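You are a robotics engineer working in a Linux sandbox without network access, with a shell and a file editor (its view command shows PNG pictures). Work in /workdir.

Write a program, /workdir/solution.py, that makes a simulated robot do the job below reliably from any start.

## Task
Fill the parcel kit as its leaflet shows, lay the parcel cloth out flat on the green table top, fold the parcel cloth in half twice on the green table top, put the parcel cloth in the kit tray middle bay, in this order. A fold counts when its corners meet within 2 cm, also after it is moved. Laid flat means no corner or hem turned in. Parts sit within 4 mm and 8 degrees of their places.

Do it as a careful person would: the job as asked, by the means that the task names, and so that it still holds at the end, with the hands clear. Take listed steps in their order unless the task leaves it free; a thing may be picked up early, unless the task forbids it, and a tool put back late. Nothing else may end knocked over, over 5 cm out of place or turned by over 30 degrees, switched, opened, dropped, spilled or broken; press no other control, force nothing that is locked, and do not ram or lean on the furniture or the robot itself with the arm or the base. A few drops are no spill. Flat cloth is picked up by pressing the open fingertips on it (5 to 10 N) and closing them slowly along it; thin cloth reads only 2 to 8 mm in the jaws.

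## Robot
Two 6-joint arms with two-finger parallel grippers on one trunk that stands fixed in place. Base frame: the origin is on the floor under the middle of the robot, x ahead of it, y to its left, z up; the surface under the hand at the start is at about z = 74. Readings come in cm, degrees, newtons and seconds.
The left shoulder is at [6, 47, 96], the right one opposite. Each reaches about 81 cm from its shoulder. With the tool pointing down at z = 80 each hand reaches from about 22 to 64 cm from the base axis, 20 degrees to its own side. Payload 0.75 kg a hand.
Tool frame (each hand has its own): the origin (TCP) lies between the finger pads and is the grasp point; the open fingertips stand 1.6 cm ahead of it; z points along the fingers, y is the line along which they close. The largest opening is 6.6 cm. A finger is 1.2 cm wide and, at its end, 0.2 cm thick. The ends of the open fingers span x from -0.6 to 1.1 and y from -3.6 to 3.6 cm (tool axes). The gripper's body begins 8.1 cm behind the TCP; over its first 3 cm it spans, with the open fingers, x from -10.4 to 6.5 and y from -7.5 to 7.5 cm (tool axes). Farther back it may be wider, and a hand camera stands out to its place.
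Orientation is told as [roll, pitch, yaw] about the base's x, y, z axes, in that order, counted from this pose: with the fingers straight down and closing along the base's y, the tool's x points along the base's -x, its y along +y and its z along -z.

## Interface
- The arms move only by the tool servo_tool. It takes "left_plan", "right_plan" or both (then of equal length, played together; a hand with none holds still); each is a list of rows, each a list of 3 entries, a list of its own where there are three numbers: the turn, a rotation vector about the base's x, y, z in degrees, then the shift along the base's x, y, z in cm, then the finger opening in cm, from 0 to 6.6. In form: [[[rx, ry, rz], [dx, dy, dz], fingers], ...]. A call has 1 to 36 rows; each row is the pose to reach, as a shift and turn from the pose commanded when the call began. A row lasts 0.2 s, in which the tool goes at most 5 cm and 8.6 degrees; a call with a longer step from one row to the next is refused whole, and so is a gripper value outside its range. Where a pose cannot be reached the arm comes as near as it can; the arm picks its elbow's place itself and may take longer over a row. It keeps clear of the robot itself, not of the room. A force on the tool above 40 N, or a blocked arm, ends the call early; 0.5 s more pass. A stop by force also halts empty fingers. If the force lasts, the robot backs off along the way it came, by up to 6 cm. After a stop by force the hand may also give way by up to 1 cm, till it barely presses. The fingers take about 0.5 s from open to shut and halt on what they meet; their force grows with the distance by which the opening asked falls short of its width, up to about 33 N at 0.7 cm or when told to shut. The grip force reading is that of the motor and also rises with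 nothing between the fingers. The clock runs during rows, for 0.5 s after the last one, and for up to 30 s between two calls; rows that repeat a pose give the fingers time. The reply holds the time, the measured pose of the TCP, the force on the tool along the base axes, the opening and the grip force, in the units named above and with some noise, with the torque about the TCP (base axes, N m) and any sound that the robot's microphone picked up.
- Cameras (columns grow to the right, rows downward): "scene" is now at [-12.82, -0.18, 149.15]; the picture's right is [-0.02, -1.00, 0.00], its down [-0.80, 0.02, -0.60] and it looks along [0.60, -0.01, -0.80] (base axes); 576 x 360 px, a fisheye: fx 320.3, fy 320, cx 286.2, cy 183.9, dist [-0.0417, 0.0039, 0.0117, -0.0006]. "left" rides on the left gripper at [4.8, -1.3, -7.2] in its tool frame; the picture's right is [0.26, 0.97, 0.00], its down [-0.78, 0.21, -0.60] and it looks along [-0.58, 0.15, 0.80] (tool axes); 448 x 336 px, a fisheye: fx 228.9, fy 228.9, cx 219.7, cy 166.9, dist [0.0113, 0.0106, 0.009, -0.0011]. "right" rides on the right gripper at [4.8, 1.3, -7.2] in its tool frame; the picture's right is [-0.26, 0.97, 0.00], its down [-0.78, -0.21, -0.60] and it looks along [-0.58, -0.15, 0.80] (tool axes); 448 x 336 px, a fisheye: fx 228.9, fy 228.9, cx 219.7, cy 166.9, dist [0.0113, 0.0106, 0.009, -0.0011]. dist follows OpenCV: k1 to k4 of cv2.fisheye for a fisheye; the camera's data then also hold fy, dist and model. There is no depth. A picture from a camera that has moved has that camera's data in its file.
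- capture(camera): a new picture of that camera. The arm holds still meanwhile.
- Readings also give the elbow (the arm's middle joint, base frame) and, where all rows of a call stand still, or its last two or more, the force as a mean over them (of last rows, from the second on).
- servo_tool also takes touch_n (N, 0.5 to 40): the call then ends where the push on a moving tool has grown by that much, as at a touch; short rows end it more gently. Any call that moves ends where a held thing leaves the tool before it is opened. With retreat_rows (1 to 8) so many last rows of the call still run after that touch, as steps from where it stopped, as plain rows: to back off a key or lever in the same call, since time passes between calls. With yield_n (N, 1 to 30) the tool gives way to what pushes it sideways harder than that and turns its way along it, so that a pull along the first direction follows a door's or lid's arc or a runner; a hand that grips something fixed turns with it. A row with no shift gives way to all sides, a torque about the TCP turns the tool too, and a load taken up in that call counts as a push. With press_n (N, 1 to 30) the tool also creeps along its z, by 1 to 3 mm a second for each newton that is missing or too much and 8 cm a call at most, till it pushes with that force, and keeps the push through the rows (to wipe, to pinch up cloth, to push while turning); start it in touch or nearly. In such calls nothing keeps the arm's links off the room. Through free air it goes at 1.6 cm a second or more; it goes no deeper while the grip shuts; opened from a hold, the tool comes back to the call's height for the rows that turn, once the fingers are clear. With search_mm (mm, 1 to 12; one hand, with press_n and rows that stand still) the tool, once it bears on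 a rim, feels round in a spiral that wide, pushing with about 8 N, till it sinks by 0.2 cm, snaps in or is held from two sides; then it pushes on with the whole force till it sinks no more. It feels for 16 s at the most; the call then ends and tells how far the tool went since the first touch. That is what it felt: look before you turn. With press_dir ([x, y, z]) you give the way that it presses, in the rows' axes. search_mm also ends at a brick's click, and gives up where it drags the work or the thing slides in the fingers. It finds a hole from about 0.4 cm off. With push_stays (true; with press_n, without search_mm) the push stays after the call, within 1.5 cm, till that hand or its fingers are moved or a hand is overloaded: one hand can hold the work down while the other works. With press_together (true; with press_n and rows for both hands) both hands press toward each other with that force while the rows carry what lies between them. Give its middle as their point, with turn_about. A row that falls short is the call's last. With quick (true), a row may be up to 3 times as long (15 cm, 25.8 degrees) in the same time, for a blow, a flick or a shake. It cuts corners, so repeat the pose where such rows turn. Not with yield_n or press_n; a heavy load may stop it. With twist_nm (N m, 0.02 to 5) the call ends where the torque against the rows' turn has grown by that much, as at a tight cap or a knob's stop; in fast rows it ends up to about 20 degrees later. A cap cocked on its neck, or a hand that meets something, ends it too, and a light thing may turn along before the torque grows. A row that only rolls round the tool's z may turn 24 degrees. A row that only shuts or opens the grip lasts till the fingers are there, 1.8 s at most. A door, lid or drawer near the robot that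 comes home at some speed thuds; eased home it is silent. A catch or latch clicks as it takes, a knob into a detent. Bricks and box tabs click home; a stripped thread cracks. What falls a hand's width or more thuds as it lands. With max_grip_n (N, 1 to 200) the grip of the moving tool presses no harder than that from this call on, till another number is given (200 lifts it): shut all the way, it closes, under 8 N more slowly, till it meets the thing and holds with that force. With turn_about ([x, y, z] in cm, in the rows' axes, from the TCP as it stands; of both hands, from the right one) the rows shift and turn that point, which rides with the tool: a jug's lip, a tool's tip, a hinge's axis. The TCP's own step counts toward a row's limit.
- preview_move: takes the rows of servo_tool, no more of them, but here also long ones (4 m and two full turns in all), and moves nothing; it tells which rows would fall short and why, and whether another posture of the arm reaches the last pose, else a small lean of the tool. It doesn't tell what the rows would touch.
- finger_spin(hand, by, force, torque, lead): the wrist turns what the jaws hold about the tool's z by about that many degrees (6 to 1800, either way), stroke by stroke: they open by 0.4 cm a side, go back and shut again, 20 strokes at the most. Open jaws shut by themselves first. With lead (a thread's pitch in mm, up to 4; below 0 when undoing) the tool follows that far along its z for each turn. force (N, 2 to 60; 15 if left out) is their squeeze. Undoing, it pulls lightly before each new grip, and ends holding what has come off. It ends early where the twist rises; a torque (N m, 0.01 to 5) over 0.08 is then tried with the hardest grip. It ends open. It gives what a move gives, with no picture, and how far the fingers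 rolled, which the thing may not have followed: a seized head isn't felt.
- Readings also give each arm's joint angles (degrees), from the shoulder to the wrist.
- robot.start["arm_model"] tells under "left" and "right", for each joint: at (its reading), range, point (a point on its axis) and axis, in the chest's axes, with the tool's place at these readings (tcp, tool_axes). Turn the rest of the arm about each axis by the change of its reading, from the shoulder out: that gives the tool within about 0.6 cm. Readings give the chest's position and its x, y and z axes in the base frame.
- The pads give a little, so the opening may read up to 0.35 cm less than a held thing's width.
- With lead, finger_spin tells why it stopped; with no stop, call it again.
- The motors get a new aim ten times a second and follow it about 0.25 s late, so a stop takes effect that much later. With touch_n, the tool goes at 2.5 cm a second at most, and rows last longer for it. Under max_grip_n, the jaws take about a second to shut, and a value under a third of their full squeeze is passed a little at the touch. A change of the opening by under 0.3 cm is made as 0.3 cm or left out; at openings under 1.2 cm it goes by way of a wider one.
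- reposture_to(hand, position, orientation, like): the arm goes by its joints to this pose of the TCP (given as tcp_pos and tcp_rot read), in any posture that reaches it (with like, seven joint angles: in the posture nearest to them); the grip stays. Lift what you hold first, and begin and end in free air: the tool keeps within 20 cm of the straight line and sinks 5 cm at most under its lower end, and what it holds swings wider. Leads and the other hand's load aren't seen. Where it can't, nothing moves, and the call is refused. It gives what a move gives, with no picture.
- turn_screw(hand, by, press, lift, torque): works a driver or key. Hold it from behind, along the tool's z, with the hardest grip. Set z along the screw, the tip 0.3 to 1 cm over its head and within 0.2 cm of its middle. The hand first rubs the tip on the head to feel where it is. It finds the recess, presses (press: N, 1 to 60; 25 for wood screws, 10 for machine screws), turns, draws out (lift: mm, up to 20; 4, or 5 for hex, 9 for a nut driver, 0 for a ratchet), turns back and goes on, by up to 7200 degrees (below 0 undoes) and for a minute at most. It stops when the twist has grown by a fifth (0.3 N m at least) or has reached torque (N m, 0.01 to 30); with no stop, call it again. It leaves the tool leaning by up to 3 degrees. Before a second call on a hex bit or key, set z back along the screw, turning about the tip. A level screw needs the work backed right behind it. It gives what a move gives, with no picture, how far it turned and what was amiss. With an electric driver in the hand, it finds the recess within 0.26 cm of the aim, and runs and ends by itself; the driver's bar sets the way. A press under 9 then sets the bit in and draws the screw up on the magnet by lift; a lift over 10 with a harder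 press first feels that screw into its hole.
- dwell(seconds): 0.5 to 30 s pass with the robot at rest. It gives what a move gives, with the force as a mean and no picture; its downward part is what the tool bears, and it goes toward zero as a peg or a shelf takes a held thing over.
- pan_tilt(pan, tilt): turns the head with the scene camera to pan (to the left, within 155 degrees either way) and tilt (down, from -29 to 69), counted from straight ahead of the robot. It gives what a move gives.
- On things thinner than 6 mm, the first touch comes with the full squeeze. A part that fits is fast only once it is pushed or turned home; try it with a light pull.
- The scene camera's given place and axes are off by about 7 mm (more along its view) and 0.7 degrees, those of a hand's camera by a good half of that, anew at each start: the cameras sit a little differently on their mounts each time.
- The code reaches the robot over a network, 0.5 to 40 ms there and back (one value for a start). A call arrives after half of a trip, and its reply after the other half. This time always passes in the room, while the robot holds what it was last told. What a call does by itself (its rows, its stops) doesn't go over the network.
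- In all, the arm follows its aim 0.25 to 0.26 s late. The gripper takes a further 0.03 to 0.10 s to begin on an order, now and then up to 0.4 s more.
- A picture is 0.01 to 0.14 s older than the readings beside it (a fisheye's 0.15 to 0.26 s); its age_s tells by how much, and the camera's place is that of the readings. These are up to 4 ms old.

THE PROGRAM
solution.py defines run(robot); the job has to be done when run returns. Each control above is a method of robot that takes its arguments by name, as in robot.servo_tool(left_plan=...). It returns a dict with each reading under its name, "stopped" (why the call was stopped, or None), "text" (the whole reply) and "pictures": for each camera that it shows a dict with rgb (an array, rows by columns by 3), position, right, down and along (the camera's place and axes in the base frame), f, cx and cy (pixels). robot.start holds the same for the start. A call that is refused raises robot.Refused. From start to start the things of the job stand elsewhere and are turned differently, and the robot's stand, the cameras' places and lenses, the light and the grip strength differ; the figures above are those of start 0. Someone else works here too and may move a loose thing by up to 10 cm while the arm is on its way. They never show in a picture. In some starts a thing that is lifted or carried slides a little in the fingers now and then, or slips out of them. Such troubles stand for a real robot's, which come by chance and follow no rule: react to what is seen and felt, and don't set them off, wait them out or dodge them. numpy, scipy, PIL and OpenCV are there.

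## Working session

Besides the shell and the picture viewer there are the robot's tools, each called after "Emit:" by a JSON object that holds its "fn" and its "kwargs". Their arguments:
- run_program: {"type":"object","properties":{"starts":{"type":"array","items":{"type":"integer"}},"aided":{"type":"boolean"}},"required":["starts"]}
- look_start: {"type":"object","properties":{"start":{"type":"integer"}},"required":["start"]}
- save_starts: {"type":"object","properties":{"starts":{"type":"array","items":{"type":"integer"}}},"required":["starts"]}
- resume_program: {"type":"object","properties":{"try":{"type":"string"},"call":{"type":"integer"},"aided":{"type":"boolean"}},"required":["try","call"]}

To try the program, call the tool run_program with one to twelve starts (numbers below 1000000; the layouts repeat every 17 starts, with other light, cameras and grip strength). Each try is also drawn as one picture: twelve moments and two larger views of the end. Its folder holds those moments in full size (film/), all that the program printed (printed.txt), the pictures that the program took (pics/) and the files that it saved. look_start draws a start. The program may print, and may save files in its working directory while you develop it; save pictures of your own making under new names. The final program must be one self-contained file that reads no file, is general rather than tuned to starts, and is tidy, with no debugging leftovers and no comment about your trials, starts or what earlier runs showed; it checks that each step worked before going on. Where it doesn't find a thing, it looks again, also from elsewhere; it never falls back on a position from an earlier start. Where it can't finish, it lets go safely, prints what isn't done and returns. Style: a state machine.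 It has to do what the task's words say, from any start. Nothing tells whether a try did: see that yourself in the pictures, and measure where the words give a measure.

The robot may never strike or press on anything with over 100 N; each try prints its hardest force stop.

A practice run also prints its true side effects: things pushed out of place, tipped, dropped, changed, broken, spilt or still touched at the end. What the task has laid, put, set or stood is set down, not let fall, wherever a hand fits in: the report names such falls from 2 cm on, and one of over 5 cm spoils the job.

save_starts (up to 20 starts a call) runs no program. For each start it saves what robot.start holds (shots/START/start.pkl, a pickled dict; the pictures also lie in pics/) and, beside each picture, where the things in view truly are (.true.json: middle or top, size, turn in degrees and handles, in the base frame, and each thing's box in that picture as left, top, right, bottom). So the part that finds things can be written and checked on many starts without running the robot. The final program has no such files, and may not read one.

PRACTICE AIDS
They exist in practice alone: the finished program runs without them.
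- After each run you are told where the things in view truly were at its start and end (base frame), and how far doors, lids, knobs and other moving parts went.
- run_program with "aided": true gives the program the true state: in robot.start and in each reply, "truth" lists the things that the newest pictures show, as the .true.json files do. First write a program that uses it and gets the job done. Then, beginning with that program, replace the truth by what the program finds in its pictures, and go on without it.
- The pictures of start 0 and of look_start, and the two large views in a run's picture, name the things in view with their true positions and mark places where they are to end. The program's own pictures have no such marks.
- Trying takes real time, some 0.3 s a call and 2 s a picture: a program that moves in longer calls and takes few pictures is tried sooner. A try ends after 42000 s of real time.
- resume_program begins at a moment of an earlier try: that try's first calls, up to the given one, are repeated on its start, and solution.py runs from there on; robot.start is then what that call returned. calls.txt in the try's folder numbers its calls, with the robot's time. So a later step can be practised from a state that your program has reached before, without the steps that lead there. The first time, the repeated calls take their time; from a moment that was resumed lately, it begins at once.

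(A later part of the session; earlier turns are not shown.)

```bash
cd /workdir && cat src/e_outline.py && cat dev/dbg.py
```

```text
# ---------------------------------------------------------------- seeing the cloth

LONG, SHORT = 41.5, 29.1


class Corner:
    """A tip of the cloth's outline, the heading into the cloth there, and how like a free corner it is."""

    def __init__(self, point, inward, score):
        self.point, self.inward, self.score = on_table(point), inward, score


class Outline:
    """What some views show of the cloth on the table, or of its part about a spot."""

    STEP = 0.2

    def __init__(self, views, front, spot=None):
        low, high = ((0, -48), (front + 58, 40)) if spot is None else (spot[:2] - 10, spot[:2] + 10)
        chart = self.chart = Chart((max(low[0], front + 0.3), low[1]), high, self.STEP)
        total, weights = 0, 1e-6
        for view in views:
            values, seen = chart.draw(view, view.covered(), TABLE + 0.15)
            weight = seen * (view.lens[0] / norm(on_table(chart.xy) - view.eye)) ** 2 * (4 - 3 * values)
            total, weights = total + weight * values, weights + weight
        self.values, self.seen = np.float32(total / weights), np.uint8(weights > 1e-3)
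        if low[0] < front + 0.3 and len(self.values) > 8:
            self.values[:7] = np.minimum(self.values[:7], cv2.dilate(self.values[7:8], np.ones((1, 9))))
        self.mask = largest(cv2.morphologyEx(np.uint8(self.values > 0.5), cv2.MORPH_OPEN, np.ones((3, 3))), 3)
        self.area = self.mask.sum() * self.STEP ** 2
        if self.area < (25 if spot is None else 5):
            raise Retry("the cloth is not in view")
        cells = cv2.findContours(np.uint8(self.mask), cv2.RETR_EXTERNAL, cv2.CHAIN_APPROX_NONE)[0][0][:, 0, ::-1]
        rim = chart.place(np.vstack([cells, cells[:1]]))
        arcs = np.r_[0, np.cumsum(norm(np.diff(rim, axis=0)))]
        rim = np.stack([np.interp(np.arange(0, arcs[-1], self.STEP), arcs, column) for column in rim.T], -1)
        self.rim = sum(np.roll(rim, k, 0) for k in (-1, 0, 1)) / 3
        self.sure = self.at(cv2.erode(self.seen, np.ones((5, 5)), borderValue=0), self.rim) > 0
        self.middle = on_table(chart.xy[self.mask].mean(0))

    def at(self, image, points):
        return sample(image, self.chart.cell(points)[..., ::-1])

    def corners(self):
        """The tips of the outline, the likeliest corners first."""
        rim, count = self.rim, len(self.rim)
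        sides, bows, straights, gaps = [], [], [], []
        for sense in (1, -1):
            arcs = rim[(np.arange(count)[:, None] + sense * np.arange(4, 50)) % count]
            side = unit(arcs[:, 12:17].mean(1) - arcs[:, :3].mean(1))
            across = side[:, ::-1] * (1, -1)
            offsets = np.abs(((arcs - arcs[:, :3].mean(1)[:, None]) * across[:, None]).sum(-1))
            sides.append(side)
            bows.append(offsets[:, :18].max(1))
            straights.append(np.cumprod(offsets < 0.3 + 0.015 * np.arange(46), 1).mean(1))
            gaps.append(((rim - arcs[:, :3].mean(1)) * across).sum(-1))
        angles = np.degrees(np.arccos(np.clip((sides[0] * sides[1]).sum(-1), -1, 1)))
        inward = unit(sides[0] + sides[1])
        scores = (np.exp(-0.5 * ((angles - 88) / 16) ** 2) / (1 + (np.hypot(*bows) / 0.45) ** 2)
                  / (1 + (np.hypot(*gaps) / 0.35) ** 2) * (0.3 + 0.7 * np.sqrt(straights[0] * straights[1])))
        scores = np.maximum(scores * (0.12 + 0.88 * self.sure), 0.04 * (1 - angles / 160))
        scores *= self.at(np.uint8(self.mask), rim + 1.5 * inward) > 0
        corners = []
        while scores.max() > 0.005:
            k = scores.argmax()
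            corners.append(Corner(rim[k] - 0.15 * inward[k], heading(inward[k]), scores[k]))
            scores[norm(rim - rim[k]) < 3] = 0
        return corners

    def border(self, a, b, shares, reach):
        """How far the border lies to the right of the line from a to b, at these shares of it; nan where unseen."""
        steps = np.linspace(-reach, reach, 81)
        points = (a + shares[:, None] * (b - a))[:, None] + steps[:, None] * np.cross(unit(b - a), Z)
        values = self.at(self.values, points)
        inside = np.minimum.accumulate(np.maximum.accumulate(values[:, ::-1], 1)[:, ::-1], 1)
        known = (self.at(self.seen, points) > 0).all(1) & (inside[:, 0] > 0.9) & (inside[:, -1] < 0.1)
        return np.where(known, reach * (2 * inside.mean(1) - 1), np.nan)

    def tip(self, corner, one, other, span, reach):
        """Where the two edges meet that leave about this corner in these directions; None if they are not seen."""
        shares = np.linspace(0.1, 1, 28)
        for reach in (reach, 0.7):
            moves = []
            for along, inward in ((one, other), (other, one)):
                ends = (corner, corner + span * along)
                line = (*ends, shares) if np.cross(along, inward)[2] > 0 else (*ends[::-1], 1 - shares)
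                moves.append(straight(shares, self.border(*line, reach))[0] * inward)
            corner = corner - sum(moves)
            if np.isnan(corner).any():
                return None
        return corner

    def hem(self, a, b):
        """The share of the straight way from a to b that runs along the rim."""
        return (norm(np.linspace(a, b, 25)[:, None, :2] - self.rim).min(1) < 1.2).mean()

    def quad(self):
        """The corners, anticlockwise, at which the outline's four straight sides meet."""
        corners = on_table(cv2.boxPoints(cv2.minAreaRect(np.float32(self.rim))))
        corners = corners[np.argsort(heading(corners - corners.mean(0)))]
        shares = np.linspace(0.12, 0.88, 30)
        for reach in (2.0, 0.8):
            lines = []
            for a, b in zip(corners, np.roll(corners, -1, 0)):
                ends = straight(shares, self.border(a, b, shares, reach))
                a, b = np.array([a, b]) + np.nan_to_num(ends)[:, None] * np.cross(unit(b - a), Z)
                lines.append(np.cross([*a[:2], 1], [*b[:2], 1]))
            meets = np.cross(np.roll(lines, 1, 0), lines)
            corners = on_table(meets[:, :2] / meets[:, 2:])
        return corners

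    def fault(self, size, over, under, flat):
        """What keeps the outline from being a rectangle of this size, within these margins; None if nothing."""
        quad = self.quad()
        sides = norm(np.roll(quad, -1, 0) - quad)
        misses = sides - np.tile(sorted(size, reverse=bool(sides[0] > sides[1])), 2)
        polygon = np.float32(quad[:, :2])
        depths = np.array([cv2.pointPolygonTest(polygon, point, True) for point in self.rim[self.sure].tolist()])
        clear = norm(self.rim[self.sure][:, None] - polygon).min(1) > 4
        sharp = [corner.point for corner in self.corners() if corner.score > 0.06]
        tips = [min((norm(point - corner) for point in sharp), default=np.inf) for corner in quad]
        log('shape', sides, 'area', self.area / np.prod(size), cv2.contourArea(polygon) / np.prod(size), 'depths', depths.min(), depths[clear].max(), 'tips', tips, 'sure', self.sure.mean())  # DBG
        if misses.max() > over or misses.min() < -under:
            return f"it measures {sides[::2].mean():.1f} by {sides[1::2].mean():.1f} cm"
        if max(-depths.min(), depths[clear].max()) > (1.6 if flat else 2.5):
            return "a side is not straight"
        if flat and max(tips) > 1.8:
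            return "a corner is turned in"
        if flat and cv2.contourArea(polygon) < 0.945 * np.prod(size):
            return "it is wrinkled"
        return None


def straight(shares, values):
    """The values at shares 0 and 1 of a straight line through the known values, outliers left aside."""
    known = np.isfinite(values)
    if known.sum() < 4:
        return np.full(2, np.nan)
    factors, values = np.stack([1 - shares, shares], -1)[known], values[known]
    ends = np.full(2, np.median(values))
    for scale in (0.6, 0.3, 0.2, 0.2):
        weights = 1 / (1 + ((values - factors @ ends) / scale) ** 2)
        ends = np.linalg.solve(factors.T * weights @ factors + 0.02 * np.array([[1, -1], [-1, 1]]), factors.T @ (weights * values))
    return ends

import numpy as np, pickle, cv2, time, os
from PIL import Image
np.set_printoptions(suppress=True,linewidth=220,precision=2)
QUIET=[False]; ECHO=[False]; STATE={'t':0,'n':0}
def fmt(a):
    if isinstance(a,np.ndarray) and a.shape==(4,4):
        return 'P(%.2f %.2f %.2f|x %.1f|z %.3f %.3f %.3f)'%(*a[:3,3],np.degrees(np.arctan2(a[1,0],a[0,0])),*a[:3,2])
    if isinstance(a,(float,np.floating)): return '%.2f'%a
    if isinstance(a,(list,tuple)): return '('+' '.join(fmt(x) for x in a)+')'
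    return str(a)
def log(*a):
    s='[%d %.0f] '%(STATE['n'],STATE['t'])+' '.join(fmt(x) for x in a)
    if ECHO[0]: print(s)
    elif not QUIET[0]:
        with open('log.txt','a') as f: f.write(s+'\n')
def keep(name,obj):
    if ECHO[0] or QUIET[0]: return
    os.makedirs('keep',exist_ok=True)
    pickle.dump(obj,open('keep/%s.pkl'%name,'wb'))
def overlay(view,items=(),z=1):
    im=view.rgb.copy(); im[view.hidden>0]=im[view.hidden>0]//2+np.uint8([0,0,50])
    im=cv2.resize(im,None,fx=z,fy=z,interpolation=cv2.INTER_CUBIC)
    for k,it in enumerate(items):
        P=it[0].edges(it[1],view.eye)[0] if isinstance(it,tuple) else np.reshape(it,(-1,3))
        for u in (view.pixel(P)+.5)*z-.5: cv2.circle(im,(int(round(u[0])),int(round(u[1]))),1 if isinstance(it,tuple) else 2,[(0,255,255),(255,255,0),(255,0,255)][k%3],-1)
    return im
def snap(name,view,items=()):
    if ECHO[0] or QUIET[0]: return
    os.makedirs('dbg',exist_ok=True)
    im=view if isinstance(view,np.ndarray) else overlay(view,items,2)
    Image.fromarray(im).save('dbg/%04d_%s.jpg'%(STATE['n'],name.replace(' ','_')),quality=90)
def truth(thing):
    """the true entry nearest to a thing's supposed middle, as text"""
    try:
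        T=thing.T;m=thing.middle if hasattr(thing.shape,'length') else T[:3,3]-T[:3,2]*thing.shape.half[2]
        t=min((t for t in STATE['truth'] if t['name']==thing.shape.name),key=lambda t:np.linalg.norm(t['centre']-m))
        return 'mine-true %s true %s yaw %s tilt %s'%((m-t['centre']).round(2),t['centre'],t.get('yaw'),t.get('tilt'))
    except Exception as e: return ''
def _shared(G): return {k:v for k,v in G.items() if k in ('TRAY','BLACK','PINK','REEL','BOTTLE','CANDLE','WAX','SEAL','LEAFLET')}
def checkpoint(job,state,G):
    if ECHO[0] or QUIET[0]: return
    ids={id(v):k for k,v in _shared(G).items()};ids[id(job.rig.robot)]='robot'
    class P(pickle.Pickler):
        def persistent_id(s,o):
            if isinstance(o,type) and G.get(o.__name__) is o: return 'class '+o.__name__
            return ids.get(id(o))
        def reducer_override(s,o):
            if type(o).__name__=='View': return (object.__new__,(type(o),),dict(o.__dict__,maps=None))
            return NotImplemented
    os.makedirs('keep',exist_ok=True)
    P(open('keep/ck%04d.pkl'%STATE['n'],'wb'),2).dump((job,state,dict(STATE)))
def restore(path,robot,G):
    class U(pickle.Unpickler):
        def persistent_load(s,k): return robot if k=='robot' else G[k[6:]] if k.startswith('class ') else G[k]
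    job,state,st=U(open(path,'rb')).load();STATE.update(st)
    import glob; fs=glob.glob(os.path.dirname(path)+'/view*.pkl')
    if fs: BIAS[0]=pickle.load(open(sorted(fs)[-1],'rb'))['bias']
    return job,state
def resumed(robot,G):
    """(job,state) if this run is a resume; dev/resume.json maps 'time' of the moment to a checkpoint"""
    import glob,json
    if robot.start.get('time',0)<1: return None
    best=None
    for d in open('/workdir/dev/resume.txt').read().split():
        for l in open(f'/workdir/runs/{d}/log.txt'):
            if ' CHECKPOINT ' in l:
                w=l.split();k=w.index('CHECKPOINT');miss=abs(float(w[k+2])-robot.start['left_tcp_pos'][0])+abs(float(w[k+3])-robot.start['right_tcp_pos'][1])+abs(float(w[k+4])-robot.start['time'])/20
                if best is None or miss<=best[0]: best=(miss,f'/workdir/runs/{d}/keep/ck%04d.pkl'%int(w[k+1]))
    job,state=restore(best[1],robot,G);log('resumed',best)
    return job,state
def mark(job,state,G):
    log('STATE',state,'CHECKPOINT',STATE['n'],job.rig.left.fk(job.rig.left.q)[0,3],job.rig.right.fk(job.rig.right.q)[1,3],float(STATE['t']))
    checkpoint(job,state,G)
# ---- cloth
V={}; BIAS=[np.eye(4)]
def tc():
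    return next((t for t in STATE.get('truth') or [] if t['name']=='parcel cloth'),None)
def own():
    t=tc(); return None if not t or 'own_corners' not in t else np.array(t['own_corners'])@BIAS[0][:3,:3].T+BIAS[0][:3,3]
def view(c,v,name='v'):
    if ECHO[0] or QUIET[0]: return
    name+='-'+(v.arm.name if v.arm else 'scene'); snap(name,v.rgb)
    if V.get('keep'): keep('view%04d_%s'%(STATE['n'],name),dict(rgb=v.rgb,lens=v.lens,frame=v.frame,hidden=v.hidden,reference=v.reference,arm=v.arm and v.arm.name,truth=STATE.get('truth') or [],tcps=[b.tcp for b in c.rig.arms],bias=BIAS[0],tray=c.rig.things[0].T,leaflet=c.rig.things[3].T))
def status(name):
    C=own()
    if C is not None:
        D=np.linalg.norm(C[:,None]-C,axis=-1)
        log('TRUE',name,C.round(2).tolist(),'open',tc()['lies_open'],'top',tc()['top_z'],'d01 %.1f d32 %.1f d03 %.1f d12 %.1f max %.1f'%(D[0,1],D[3,2],D[0,3],D[1,2],D.max()))
def shots(c,name):
    if not V.get('shots'): return
    for a in [a for a in c.rig.arms if a.tcp[0,3]>18 and abs(a.tcp[1,3])<56][:2]+[None]*(name!='pinched'): view(c,c.rig.picture(a),name)
    status(name); log('widths',[a.width for a in c.rig.arms],[a.tcp[:3,3] for a in c.rig.arms])
def crease(c,across):
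    C=own()
    if C is None: return ''
    out=[]
    for a,b in (c.rig.arms,c.rig.arms[::-1]):
        p,q=[x.tcp[:3,:3]@(.25,0,1.6)+x.tcp[:3,3] for x in (a,b)]; d=(C-p)@across; near=np.linalg.norm(C-p,axis=1)<np.linalg.norm(C-q,axis=1)
        out.append(d[near].round(2).tolist())
    return 'true offsets %s'%out
def outline(c,vs):
    status('look')
    if ECHO[0] or QUIET[0]: return
    o=c.outline; m=o.middle; H=27; st=H/195; g=np.arange(H,-H,-st)[:390]; P=np.stack(np.meshgrid(g+m[0],g+m[1],[74.15],indexing='ij'),-1)[:,:,0]; acc=0;w=0
    for v in vs:
        k=v.sees(P)*(1/np.linalg.norm(P-v.eye,axis=-1))**8; u=v.pixel(P).astype(np.float32); acc=acc+k[...,None]*cv2.remap(v.rgb,u[...,0],u[...,1],cv2.INTER_LINEAR); w=w+k
    im=np.ascontiguousarray(np.uint8(acc/(w[...,None]+1e-40))); U=lambda p:(int(round((m[1]+H-p[1])/st)),int(round((m[0]+H-p[0])/st)))
    for p,s in zip(o.rim,o.sure): cv2.circle(im,U(p),0,(0,0,255) if s else (255,0,255))
    for k,p in enumerate(own() if own() is not None else []): cv2.circle(im,U(p),2,(255,0,0),-1); cv2.putText(im,str(k),U(p-(2,0,0)),0,.4,(255,0,0),1)
    for k in o.corners()[:6]:
        a=np.radians(k.inward); cv2.line(im,U(k.point),U(k.point+2.3*np.array([np.cos(a),np.sin(a),0])),(0,255,255),1); cv2.putText(im,'%d'%(100*k.score),U(k.point+(1,0,0)),0,.45,(255,255,0),1)
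    cv2.putText(im,'%.0f %.0f'%tuple(m[:2]),(300,385),0,.45,(255,255,255),1); snap('top',im)
def behind(corner,folds,share):
    """the true verdict, where there is one"""
    C=own()
    if C is None or not V.get('true behind'): return share
    near=C[np.argsort(np.linalg.norm(C[:,:2]-corner[:2],axis=1))[:2*folds]]
    low=near[:,2].min()<75.6; log('true behind',low,near[:,2]); return float(low)
```

```bash
cd /workdir && cat src/d_rig.py && cat dev/e7.py && cat dev/build.py && sed -n 300,380p src_016/h_cloth.py
```

```text
# ---------------------------------------------------------------- the robot in its room

class Thing:
    """Something on the table or in a hand; T is None while its place is not known."""

    def __init__(self, shape, T=None):
        self.shape, self.T, self.placed = shape, T, False
        self.handled = 0

    def distance(self, points):
        return self.shape.distance(apply(inv(self.T), points))

    @property
    def middle(self):
        return apply(self.T, self.shape.length / 2 * Z) if isinstance(self.shape, Part) else pos(self.T)

    @property
    def top(self):
        return TABLE + (27 if self.shape is LEAFLET else 10)

    @property
    def standing(self):
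        return self.T[2, 2] > 0.9


class Rig:
    """Moves the arms clear of what is known to stand about, and takes pictures."""

    def __init__(self, robot):
        self.robot = robot
        self.arms = self.left, self.right = [Arm(name, robot.start) for name in ("left", "right")]
        self.things = []
        self.calibration = self.reference = None

    def other(self, arm):
        return self.left if arm is self.right else self.right

    def call(self, name, **arguments):
        try:
            reply = getattr(self.robot, name)(**arguments)
        except self.robot.Refused as refusal:
            raise Retry(f"{name} was refused: {refusal}")
        dbg.STATE['n'] += 1; dbg.STATE['t'] = reply.get('time', dbg.STATE['t']); dbg.STATE['truth'] = reply.get('truth') or dbg.STATE.get('truth')  # DBG
        if reply.get('stopped'): log('stopped', reply['stopped'][:110])  # DBG
        if "left_tcp_pos" in reply:
            for arm in self.arms:
                arm.read(reply)
                if reply.get("stopped"):
                    arm.resync()
        return reply

    # ------------------------------------------------------------ moving

    def follow(self, paths, free=True, openings=None, cloth=None, **options):
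        """Plays joint paths together, the fingers going evenly to any openings; free: nothing is to be touched.

        With cloth ("held" or "pressed") the move goes on after a finger has lost touch with it.
        """
        count = max(len(path) for path in paths.values()) + 1
        grips = {arm: np.full(count, arm.grip) for arm in paths}
        for arm, opening in (openings or {}).items():
            arm.grip = opening
            grips[arm] = np.interp(np.arange(count), (-1, count - 2), (arm.width, opening)).clip(0, OPEN)
        paths = {arm: np.vstack([path] + [path[-1]] * (count - len(path))) for arm, path in paths.items()}
        plans = {arm: arm.commands(path) for arm, path in paths.items()}
        starts, done, shortfalls = {arm: arm.joints for arm in paths}, 0, 0
        while done < count:
            rows = {arm: self.rows(arm, poses[done:done + 36], grips[arm][done:]) for arm, poses in plans.items()}
            length = min(len(r) for r in rows.values())
            reply = self.call("servo_tool", **{arm.name + "_plan": r[:length] for arm, r in rows.items()}, **options)
            slip = cloth and re.search(r"row (\d+).*left the tool", reply["stopped"] or "")
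            if slip:
                for arm in paths if cloth == "pressed" else ():
                    arm.command = arm.fk(arm.q)
                done += max(1, min(int(slip[1]), length - 1))
                continue
            if reply["stopped"]:
                return reply["stopped"]
            for arm, r in rows.items():
                spin, shift, _ = r[length - 1]
                arm.command = pose(pos(arm.command) + shift, rot(spin) @ arm.command[:3, :3])
            if any(norm(pos(arm.command) - pos(arm.fk(arm.q))) > 5 for arm in paths):
                for arm in paths:
                    arm.resync()
                shortfalls += 1
                log('short', done, length, count, [arm.tcp for arm in paths])  # DBG
                if not cloth or shortfalls > 8:
                    return "the arm fell short"
                gaps = sum(norm(pos(poses[done:done + length]) - pos(arm.command)) for arm, poses in plans.items())
                length = min(gaps.argmin() + 2, count - done - 1)
            done += length
        for arm, path in paths.items():
            if free:
                arm.learn(path[-1] - (path[-4] if count > 3 else starts[arm]))
        return None

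    @staticmethod
    def rows(arm, poses, grips):
        """Servo rows to as many of these poses as one call can take."""
        rows, last = [], np.zeros(6)
        for T, grip in zip(poses, grips):
            row = np.r_[rotvec(T[:3, :3] @ arm.command[:3, :3].T), pos(T) - pos(arm.command)]
            excess = max(norm(row[:3] - last[:3]) / 8.4, norm(row[3:] - last[3:]) / 4.9)
            if excess > 1 and rows:
                break
            last = row / max(excess, 1)
            rows.append([last[:3].tolist(), last[3:].tolist(), float(grip)])
        return rows

    def must(self, paths, **options):
        stopped = self.follow(paths, **options)
        if stopped:
            raise Retry(f"a move was stopped: {stopped}")

    def slide(self, arm, *poses, step=3.0, **options):
        """Moves the tool straight through these poses."""
        self.must({arm: self.way(arm, poses, step)}, **options)

    @staticmethod
    def way(arm, poses, step):
        path = np.vstack([arm.line(A, B, step) for A, B in zip([arm.tcp, *poses], poses)])
        if np.abs(np.diff(np.vstack([arm.joints, path]), axis=0)).max() > 40:
            raise Retry(f"the {arm.name} arm cannot go that way")
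        return path

    def glide(self, stops, step=2.0, **options):
        """Moves the tools in step with each other, each straight through its list of poses."""
        stops = {arm: [arm.tcp, *poses] for arm, poses in stops.items()}
        legs = {arm: [(A, pos(B) - pos(A), rotvec(B[:3, :3] @ A[:3, :3].T)) for A, B in zip(poses, poses[1:])]
                for arm, poses in stops.items()}
        rows = np.max([[max(norm(shift) / step, norm(spin) / 6, 1e-3) for _, shift, spin in own]
                       for own in legs.values()], 0)
        ends = np.r_[0, np.cumsum(rows)]
        moments = np.interp(eased(ends[-1]) * ends[-1], ends, np.arange(len(ends)))
        paths = {}
        for arm, own in legs.items():
            index = np.minimum(moments.astype(int), len(own) - 1)
            poses = [pose(pos(own[k][0]) + s * own[k][1], rot(s * own[k][2]) @ own[k][0][:3, :3])
                     for k, s in zip(index, moments - index)]
            paths[arm] = arm.ik(np.array(poses))[0]
            if np.abs(np.diff(np.vstack([arm.joints, paths[arm]]), axis=0)).max() > 40:
                raise Retry(f"the {arm.name} arm cannot go that way")
        self.must(paths, **options)

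    def settle(self, arm, T, point=(0, 0, 0), within=0.06):
        """Corrects the last bit, until this point of the tool is over its place at T."""
        for _ in range(4):
            miss = apply(arm.tcp, point) - apply(T, point)
            log('settle', miss) if VERBOSE else 0  # DBG
            if norm(miss * (1, 1, 0.3)) < within:
                return
            self.must({arm: arm.ik(T)[0][None]})

    def fingers(self, openings, force=200, step=OPEN):
        """Opens or shuts the fingers by so many cm a row; tells whether nothing stopped them."""
        for attempt in range(3):
            count = int(np.ceil(max(abs(opening - arm.width) for arm, opening in openings.items()) / step))
            plans = {}
            for arm, opening in openings.items():
                arm.grip = float(np.clip(opening, 0, OPEN))
                widths = np.r_[np.linspace(min(arm.width, OPEN), arm.grip, count + 1)[1:], arm.grip].clip(0)
                plans[arm.name + "_plan"] = [[[0, 0, 0], [0, 0, 0], width] for width in widths.tolist()]
            if not self.call("servo_tool", max_grip_n=force, **plans)["stopped"]:
                return attempt == 0
        raise Retry("the fingers keep being stopped")

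    # ------------------------------------------------------------ keeping clear

    def clearance(self, arm, poses, opening=None, ignore=(), alone=False, loaded=False):
        """For each tool pose, the arm's least distance from the things, the stand and the other arm."""
        centres, radii = arm.balls(poses, max(arm.width, arm.grip) if opening is None else opening)
        allowance = 2.0 * (radii == 0)
        if loaded and arm.load:
            skin = arm.load.shape.skin
            centres = np.concatenate([centres, apply(poses @ arm.held, skin)], -2)
            radii, allowance = (np.r_[values, np.zeros(len(skin))] for values in (radii, allowance))
        above = (centres[..., 2] - radii - TABLE + allowance).min(-1)
        gaps = box_distance(centres - np.mean(STAND, 0), (STAND[1] - STAND[0]) / 2)
        carried = [a.load for a in self.arms]
        for thing in self.things:
            if thing.T is not None and thing not in ignore and thing not in carried:
                near = centres[..., 2] - radii < thing.top + 4
                gaps[near] = np.minimum(gaps[near], thing.distance(centres[near]))
        least = np.minimum((gaps - radii).min(-1), above)
        other = self.other(arm)
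        if not alone and norm(pos(other.tcp) - pos(other.park)) > 8:
            least = np.minimum(least, apart((centres, radii), other.balls(other.tcp, other.width)))
        return least

    def effort(self, arm, poses, starts, opening, ignore):
        """What it costs to bring the tool from starts to poses; infinite where it cannot."""
        (q, margin), (q_start, margin_start) = arm.ik(poses), arm.ik(starts)
        margin = np.minimum(margin, margin_start)
        able = (margin > 1) & (np.abs(q - q_start).max(-1) < 60)
        gaps = np.full(len(poses), np.inf)
        for share in (0,) if starts is poses else (0, 0.25, 1):
            if able.any():
                ways = shifted(poses[able], share * (pos(starts) - pos(poses))[able])
                gaps[able] = np.minimum(gaps[able], self.clearance(arm, ways, opening, ignore, alone=True))
                able &= gaps > 0.05
        return np.where(able, 1.2 * np.maximum(0, 1.8 - gaps) ** 2 + np.maximum(0, 1 - margin / 10)
                        + np.abs(q[:, 5] - arm.joints[5]) / 250, np.inf)

    def route(self, arm, goal, ignore=()):
        """A joint path to the goal that keeps clear of everything."""
        here, end = arm.tcp, arm.ik(goal)[0]
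        ends = self.clearance(arm, np.array([here, goal]), ignore=ignore, loaded=True)

        def raised(T, height):
            inward = np.arange(0, 13, 2)[:, None] * unit((arm.shoulder - pos(T)) * (1, 1, 0))
            poses = shifted(T, (max(0, height - T[2, 3]) * Z + inward) * (height > T[2, 3]))
            return poses[(arm.ik(poses)[1] > -1).argmax()]

        def ways():
            yield arm.sweep(arm.joints, end)
            middles = [None] + [arm.ik(pose(arm.shoulder + turn(2, yaw) @ (out, 0, up), tool(yaw)))[0]
                                for out, up in ((28, 8), (22, 14)) for yaw in
                                heading(pos(np.array([here, goal])) - arm.shoulder)]
            for middle, height in itertools.product(middles, (89, 94, 99, 104, 110)):
                A, B = raised(here, height), raised(goal, height)
                stops, margins = arm.ik(np.array([A, B]))
                if margins.min() > -2:
                    stops = stops if middle is None else [stops[0], middle, stops[1]]
                    yield np.vstack([arm.line(here, A)] * int(A[2, 3] > here[2, 3])
                                    + [arm.sweep(a, b) for a, b in zip(stops, stops[1:])]
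                                    + [arm.line(B, goal)] * int(B[2, 3] > goal[2, 3]))

        best = (-np.inf, None)
        for path in ways():
            fine = np.vstack([path, (path + np.vstack([arm.joints, path[:-1]])) / 2])
            poses = arm.fk(fine)
            wanted = np.minimum(3.0, np.min([gap + 0.12 * norm(pos(poses) - pos(T))
                                             for gap, T in zip(ends, (here, goal))], 0))
            spare = (self.clearance(arm, poses, ignore=ignore, loaded=True) - wanted).min()
            if spare > -0.3:
                return path
            best = max(best, (spare, path), key=lambda entry: entry[0])
        log('route: tight', best[0], ends, here, goal)  # DBG
        if best[0] < -1.5:
            raise Retry(f"no free way for the {arm.name} arm")
        return best[1]

    def go(self, arm, goal, ignore=()):
        self.must({arm: self.route(arm, goal, ignore)})

    def go_all(self, goals):
        """Moves the arms to their goals, together where their ways keep apart."""
        if len(goals) == 2:
            try:
                paths = {arm: self.route(arm, goal) for arm, goal in goals.items()}
            except Retry:
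                paths = None
            if paths:
                rows = np.arange(max(map(len, paths.values())))
                balls = [arm.balls(arm.fk(path[np.minimum(rows, len(path) - 1)]), OPEN) for arm, path in paths.items()]
                if apart(*balls).min() > 3:
                    return self.must(paths)
        for arm in sorted(goals, key=lambda a: -self.clearance(a, goals[a][None])[0]):
            self.go(arm, goals[arm])

    def rise(self, arm):
        """Lifts the tool out from among the things."""
        T = arm.tcp
        if T[2, 3] < 88:
            way = unit(Z - T[:3, 2]) * (90 - T[2, 3])
            self.follow({arm: self.way(arm, [shifted(T, way)], 2.0)})

    def park(self, *arms):
        self.go_all({arm: arm.park for arm in arms if norm(pos(arm.tcp) - pos(arm.park)) > 3})

    # ------------------------------------------------------------ looking

    def picture(self, arm=None):
        """A view from this arm's camera, or from the head."""
        name = arm.name if arm else "scene"
        picture = self.call("capture", camera=name)["pictures"][name]
        if arm:
            view = View(picture, arm.tcp @ arm.mount, self.reference)
            view.arm, view.q = arm, arm.q
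            view.hide_fingers(arm.tcp, arm.width)
            if arm.width > OPEN - 0.2:
                arm.sight = copy.copy(view)
                view.hidden = view.hidden.copy()
        else:
            self.calibration = self.calibration or Calibration(self.arms, camera_pose(picture))
            view = View(picture, self.calibration.scene, self.reference)
            self.reference = view.reference
        for seen in self.arms:
            if seen is not arm:
                centres, radii = seen.balls(seen.tcp, seen.width)
                view.hide_balls(centres, np.maximum(radii, 0.5))
        return view

    def viewpoint(self, arm, target, distance, yaws=range(-165, 181, 15), pitches=(15, 0, 30, -15, -30, -45),
                  rolls=(0,), points=None):
        """A tool pose from which the camera has the target, and most of the points, in the free part of its picture."""
        angles = mesh(yaws, pitches, rolls)
        R = tool(*angles.T)
        poses = pose(target - R @ (distance * unit(np.array([-0.25, 0, 1])) + pos(arm.mount)), R)
        q, margin = arm.ik(poses)
        cost = (np.abs(q - arm.joints).max(1) / 90 + np.abs(angles[:, 1] - pitches[0]) / 30
                + 100 * (margin < 3) + 100 * (self.clearance(arm, poses, loaded=True) < 3))
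        for k in np.flatnonzero(cost < 100) if points is not None else ():
            arm.sight.frame = poses[k] @ arm.mount
            cost[k] += 20 * (1 - arm.sight.sees(points).mean())
        return poses[cost.argmin()] if cost.min() < 100 else None


def apart(one, two):
    """The least gap between two sets of balls."""
    (a, ra), (b, rb) = one, two
    square = (a * a).sum(-1)[..., None] + (b * b).sum(-1)[..., None, :] - 2 * a @ np.swapaxes(b, -1, -2)
    return (np.sqrt(np.maximum(square, 0)) - ra[:, None] - rb).min((-1, -2))


# dev driver: whole job, with variants, error capture and a real-time cap
import os, time, traceback
def bias(job):
    A, B = [], []
    for t in job.finder.parts:
        c = [np.array(u['centre']) for u in dbg.STATE.get('truth') or [] if u['name'] == t.shape.name]
        if t.T is not None and c:
            c = min(c, key=lambda p: norm(p - t.middle))
            if norm(c - t.middle) < 2.5: A.append(c[:2]); B.append(t.middle[:2])
    if len(A) > 3:
        A, B = np.array(A), np.array(B); a, b = A - A.mean(0), B - B.mean(0)
        ang = np.degrees(np.arctan2((a[:, 0] * b[:, 1] - a[:, 1] * b[:, 0]).sum(), (a * b).sum()))
        R = turn(2, ang); dbg.BIAS[0] = pose(np.r_[B.mean(0), 0] - R @ np.r_[A.mean(0), 0], R); log('BIAS', len(A), ang, B.mean(0) - A.mean(0))
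def run(robot):
    if (again := dbg.resumed(robot, globals())): job, state = again
    else: job, state = Job(robot), 'wake'
    s = int(os.getcwd().split('start')[-1]); t0 = time.time()
    dbg.V.update({'shots': 1, 'keep': 1, 'go on': 1, 'true behind': 1})
    k = s - 51
    dbg.V.update(stow=((40, 15, 70), (15, 40, 70), (70, 40, 15))[k % 3], **{'plain stow': k % 4 == 1, 'corner opening': (4.2, 4.7)[k % 2]})
    dbg.V.update(angles=(((45, 25, 0), (45, 25, 0), (25, 45, 0), (0, 25, 45))[k % 4], ((0, 20), (20, 0))[k // 6]))
    dbg.V.update(openings=((4.4, 5.5), (4.0, 5.0), (4.8, 5.8))[k % 3], skim=(0.38, 0.38, 0.28, 0.5)[k // 3], heel=(0.026, 0.0, 0.045, 0.026)[(k + k // 4) % 4])
    if k in (2, 5, 8, 11): dbg.V.update(single=(6, 5, 7, 6)[k // 3]); Cloth.BACKS = (X, Y)
    log('VARIANT', dbg.V)
    def wrap_state(name, f):
        def g(job):
            if time.time() - t0 > 60 * 125 and name not in ('finish', 'stow', 'check'):
                log('TIME UP'); dbg.status('end'); return 'done'
            try:
                n = f(job); log('did', name, 'min', (time.time() - t0) / 60)
                if name == 'survey': bias(job)
                return n
            except Retry: raise
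            except Exception as e:
                log('EXCEPTION', traceback.format_exc()); raise Retry('EXCEPTION ' + repr(e)[:80])
        return g
    Job.STATES = {k: wrap_state(k, f) for k, f in Job.STATES.items()}
    Job.PATIENCE = {'kit': 20, 'cloth': 16}
    job.run(state)
    if job.kit.slot and job.calibrated and time.time() - t0 < 60 * 90:
        log('KIT SKIPPED'); print('kit skipped')
        for slot in job.kit.slots: slot.thing = slot.thing or True
        job.run('inspect')
    log('REAL MIN', (time.time() - t0) / 60, 'cpu', time.process_time())
import glob,sys,re
# usage: build.py [final | driver.py]
src=''.join(open(f).read() for f in sorted(glob.glob('/workdir/src/*.py')))
open('/workdir/dev/lib.py','w').write(src)
a=sys.argv[1] if len(sys.argv)>1 else None
if a=='final': src=''.join(l for l in src.splitlines(True) if not l.rstrip().endswith('# DBG'))
elif a and a!='dev': src+='\n\n'+open(a).read()
if a: open('/workdir/solution.py','w').write(src)
            grab.stops = np.vstack([grab.shut + 3 * ear.along + 6 * Z, end + way @ (back, Z)])
            grab.spins = wrap(heading(-targets[arm].way) - grab.closing) * np.array([0.25, 0.5, 0.5, 0.5])
            grab.landing, grabs[arm] = targets[arm].brush(opening, 2 + 2 * self.folds), grab
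        return grabs

    def fold_ways(self):
        """Ways to fold, each with what speaks against it: the corners to lift, their ears' angles, the tail's place."""
        quad, back, side = self.outline.quad(), self.BACKS[self.folds], self.SIDES[self.folds]
        sides, (length, width) = np.roll(quad, -1, 0) - quad, self.SIZES[self.folds]
        for k in range(4):
            tip = self.outline.tip(quad[k], unit(sides[k]), -unit(sides[k - 1]), 5, 1.8)
            quad[k] = quad[k] if tip is None else tip
        order = np.argsort(-quad @ back)
        tips, start = np.array(sorted(quad[order[:2]], key=lambda tip: -tip @ side)), quad[order[2:]].mean(0)
        if abs(norm(tips[0] - tips[1]) - width) > 4 or abs(unit(tips[0] - tips[1]) @ back) > 0.4:
            return
        if self.folds:
            places = [(start[0], y) for y in (6, 3, 9, 0) if y - length / 2 > self.wall + 2]
        else:
            places = [(max(x, start[0] + 1), start[1]) for x in (29.5, 27.5, 31.5)]
        ends = np.outer((0.5, -0.5), min(width, norm(tips[0] - tips[1])) * side)
        if self.folds and dbg.V.get('single'): yield 0, tips, (0, None), np.array(sorted(quad[order[2:]], key=lambda tip: -tip @ side)); return  # DBG
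        angles = dbg.V.get('angles', ((45, 25, 0), (0, 20)))[self.folds]
        for choice in itertools.product(enumerate(angles), enumerate(angles), enumerate(places)):
            ranks, (left, right, place) = zip(*choice)
            yield np.dot(ranks, (2.5, 2.5, 1.2)), tips, (left, right), on_table(place) + ends

    def corner_near(self, views, guess, along, across, reach):
        """The corner with edges in these directions that the views show within reach of a guess; else nan."""
        try:
            now = Outline(views, self.finder.front, guess)
        except Retry:
            return guess * np.nan
        rim = on_table(now.rim[now.sure & (norm(now.rim - guess[:2]) < reach)])
        point = rim[(rim @ (along + across)).argmin()] if len(rim) else guess
        tip = now.tip(point, along, across, 4.5, 1.2)
        log('corner', guess[:2], point[:2], tip)  # DBG
        return tip if tip is not None and norm(tip - point) < 1.5 else guess * np.nan

    def tail_corners(self, guesses, reach):
        """The tail's corners, near these guesses, while the hands hold up the other end; and how many are seen."""
        arms, back, across = self.hands.holding, self.BACKS[self.folds], unit(guesses[0] - guesses[1])
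        away = np.mean([apply(arm.tcp, PAD) for arm in arms], 0) - guesses.mean(0)
        hem = guesses + away - (away @ across) * across
        sheet = np.vstack([hem - 1.5 * back, hem + 2.5 * back, hem + 2.5 * Z])
        views = [self.picture(arm) for arm in (*arms, None)]
        for view in views:
            view.hide(np.vstack([sheet, on_table(sheet)]), 2)
        moves = np.array([self.corner_near(views, guess, back, inward, reach)
                          for guess, inward in zip(guesses, (-across, across))]) - guesses
        dbg.status('tail'); [dbg.snap('tail%d' % k, v, [guesses + np.nan_to_num(moves)]) for k, v in enumerate(views)]  # DBG
        known = np.isfinite(moves).all(1, keepdims=True)
        return guesses + np.where(known, moves, np.nansum(moves, 0)), known.sum()

    def fold(self):
        """Lifts one end by its corners, draws the other within reach of both hands, and lays the corners on its corners."""
        rig, hands, back, best = self.rig, self.hands, self.BACKS[self.folds], (np.inf,)
        for drawback, *way in sorted(self.fold_ways(), key=lambda way: way[0]):
            if best[0] > drawback + 5:
                cost, plan = hands.plan(self.fold_grabs(*way))
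                log('fold way', way[0][:, :2].round(1).tolist(), way[1], way[2].mean(0)[:2], cost)  # DBG
                best = min(best, (cost + drawback, plan, *way), key=lambda entry: entry[0])
        if len(best) == 1:
            print("the hands do not reach an end of the cloth")
            self.folds = 0
            return "spread"
        _, plan, tips, angles, tail = best
        log('fold plan', angles, tail.mean(0)[:2], [list(p.values()) for p in (plan[0], plan[-1])])  # DBG
        planned = self.fold_grabs(tips, angles, tail)
        now = self.approach(planned, plan[0])
        for k, ear in enumerate(self.ears(tips, -back, angles).values()):
            tip = now.tip(ear.tip, ear.along, ear.across, 4, 1.2)
            log('hover tip', tips[k][:2], tip)  # DBG
            tips[k] = tips[k] if tip is None else tip
        dbg.status('before fold')  # DBG
        ears, grabs = self.ears(tips, -back, angles), self.fold_grabs(tips, angles, tail)
        poses = {arm: shifted(T, grabs[arm].shut - planned[arm].shut) for arm, T in plan[0].items()}
        hands.take(grabs, poses, {rig.left: (0.12, 0.3)[self.folds], rig.right: 0.12}, 10 + self.folds)
        pads = {arm: contact(T) for arm, T in poses.items()}
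        wider = {arm: (grabs[arm].opening - planned[arm].opening) * ear.way for arm, ear in ears.items()}
        stops = [{arm: shifted(T, wider[arm]) @ pose(PAD - pads[arm]) for arm, T in stop.items()} for stop in plan[1:-1]]
```

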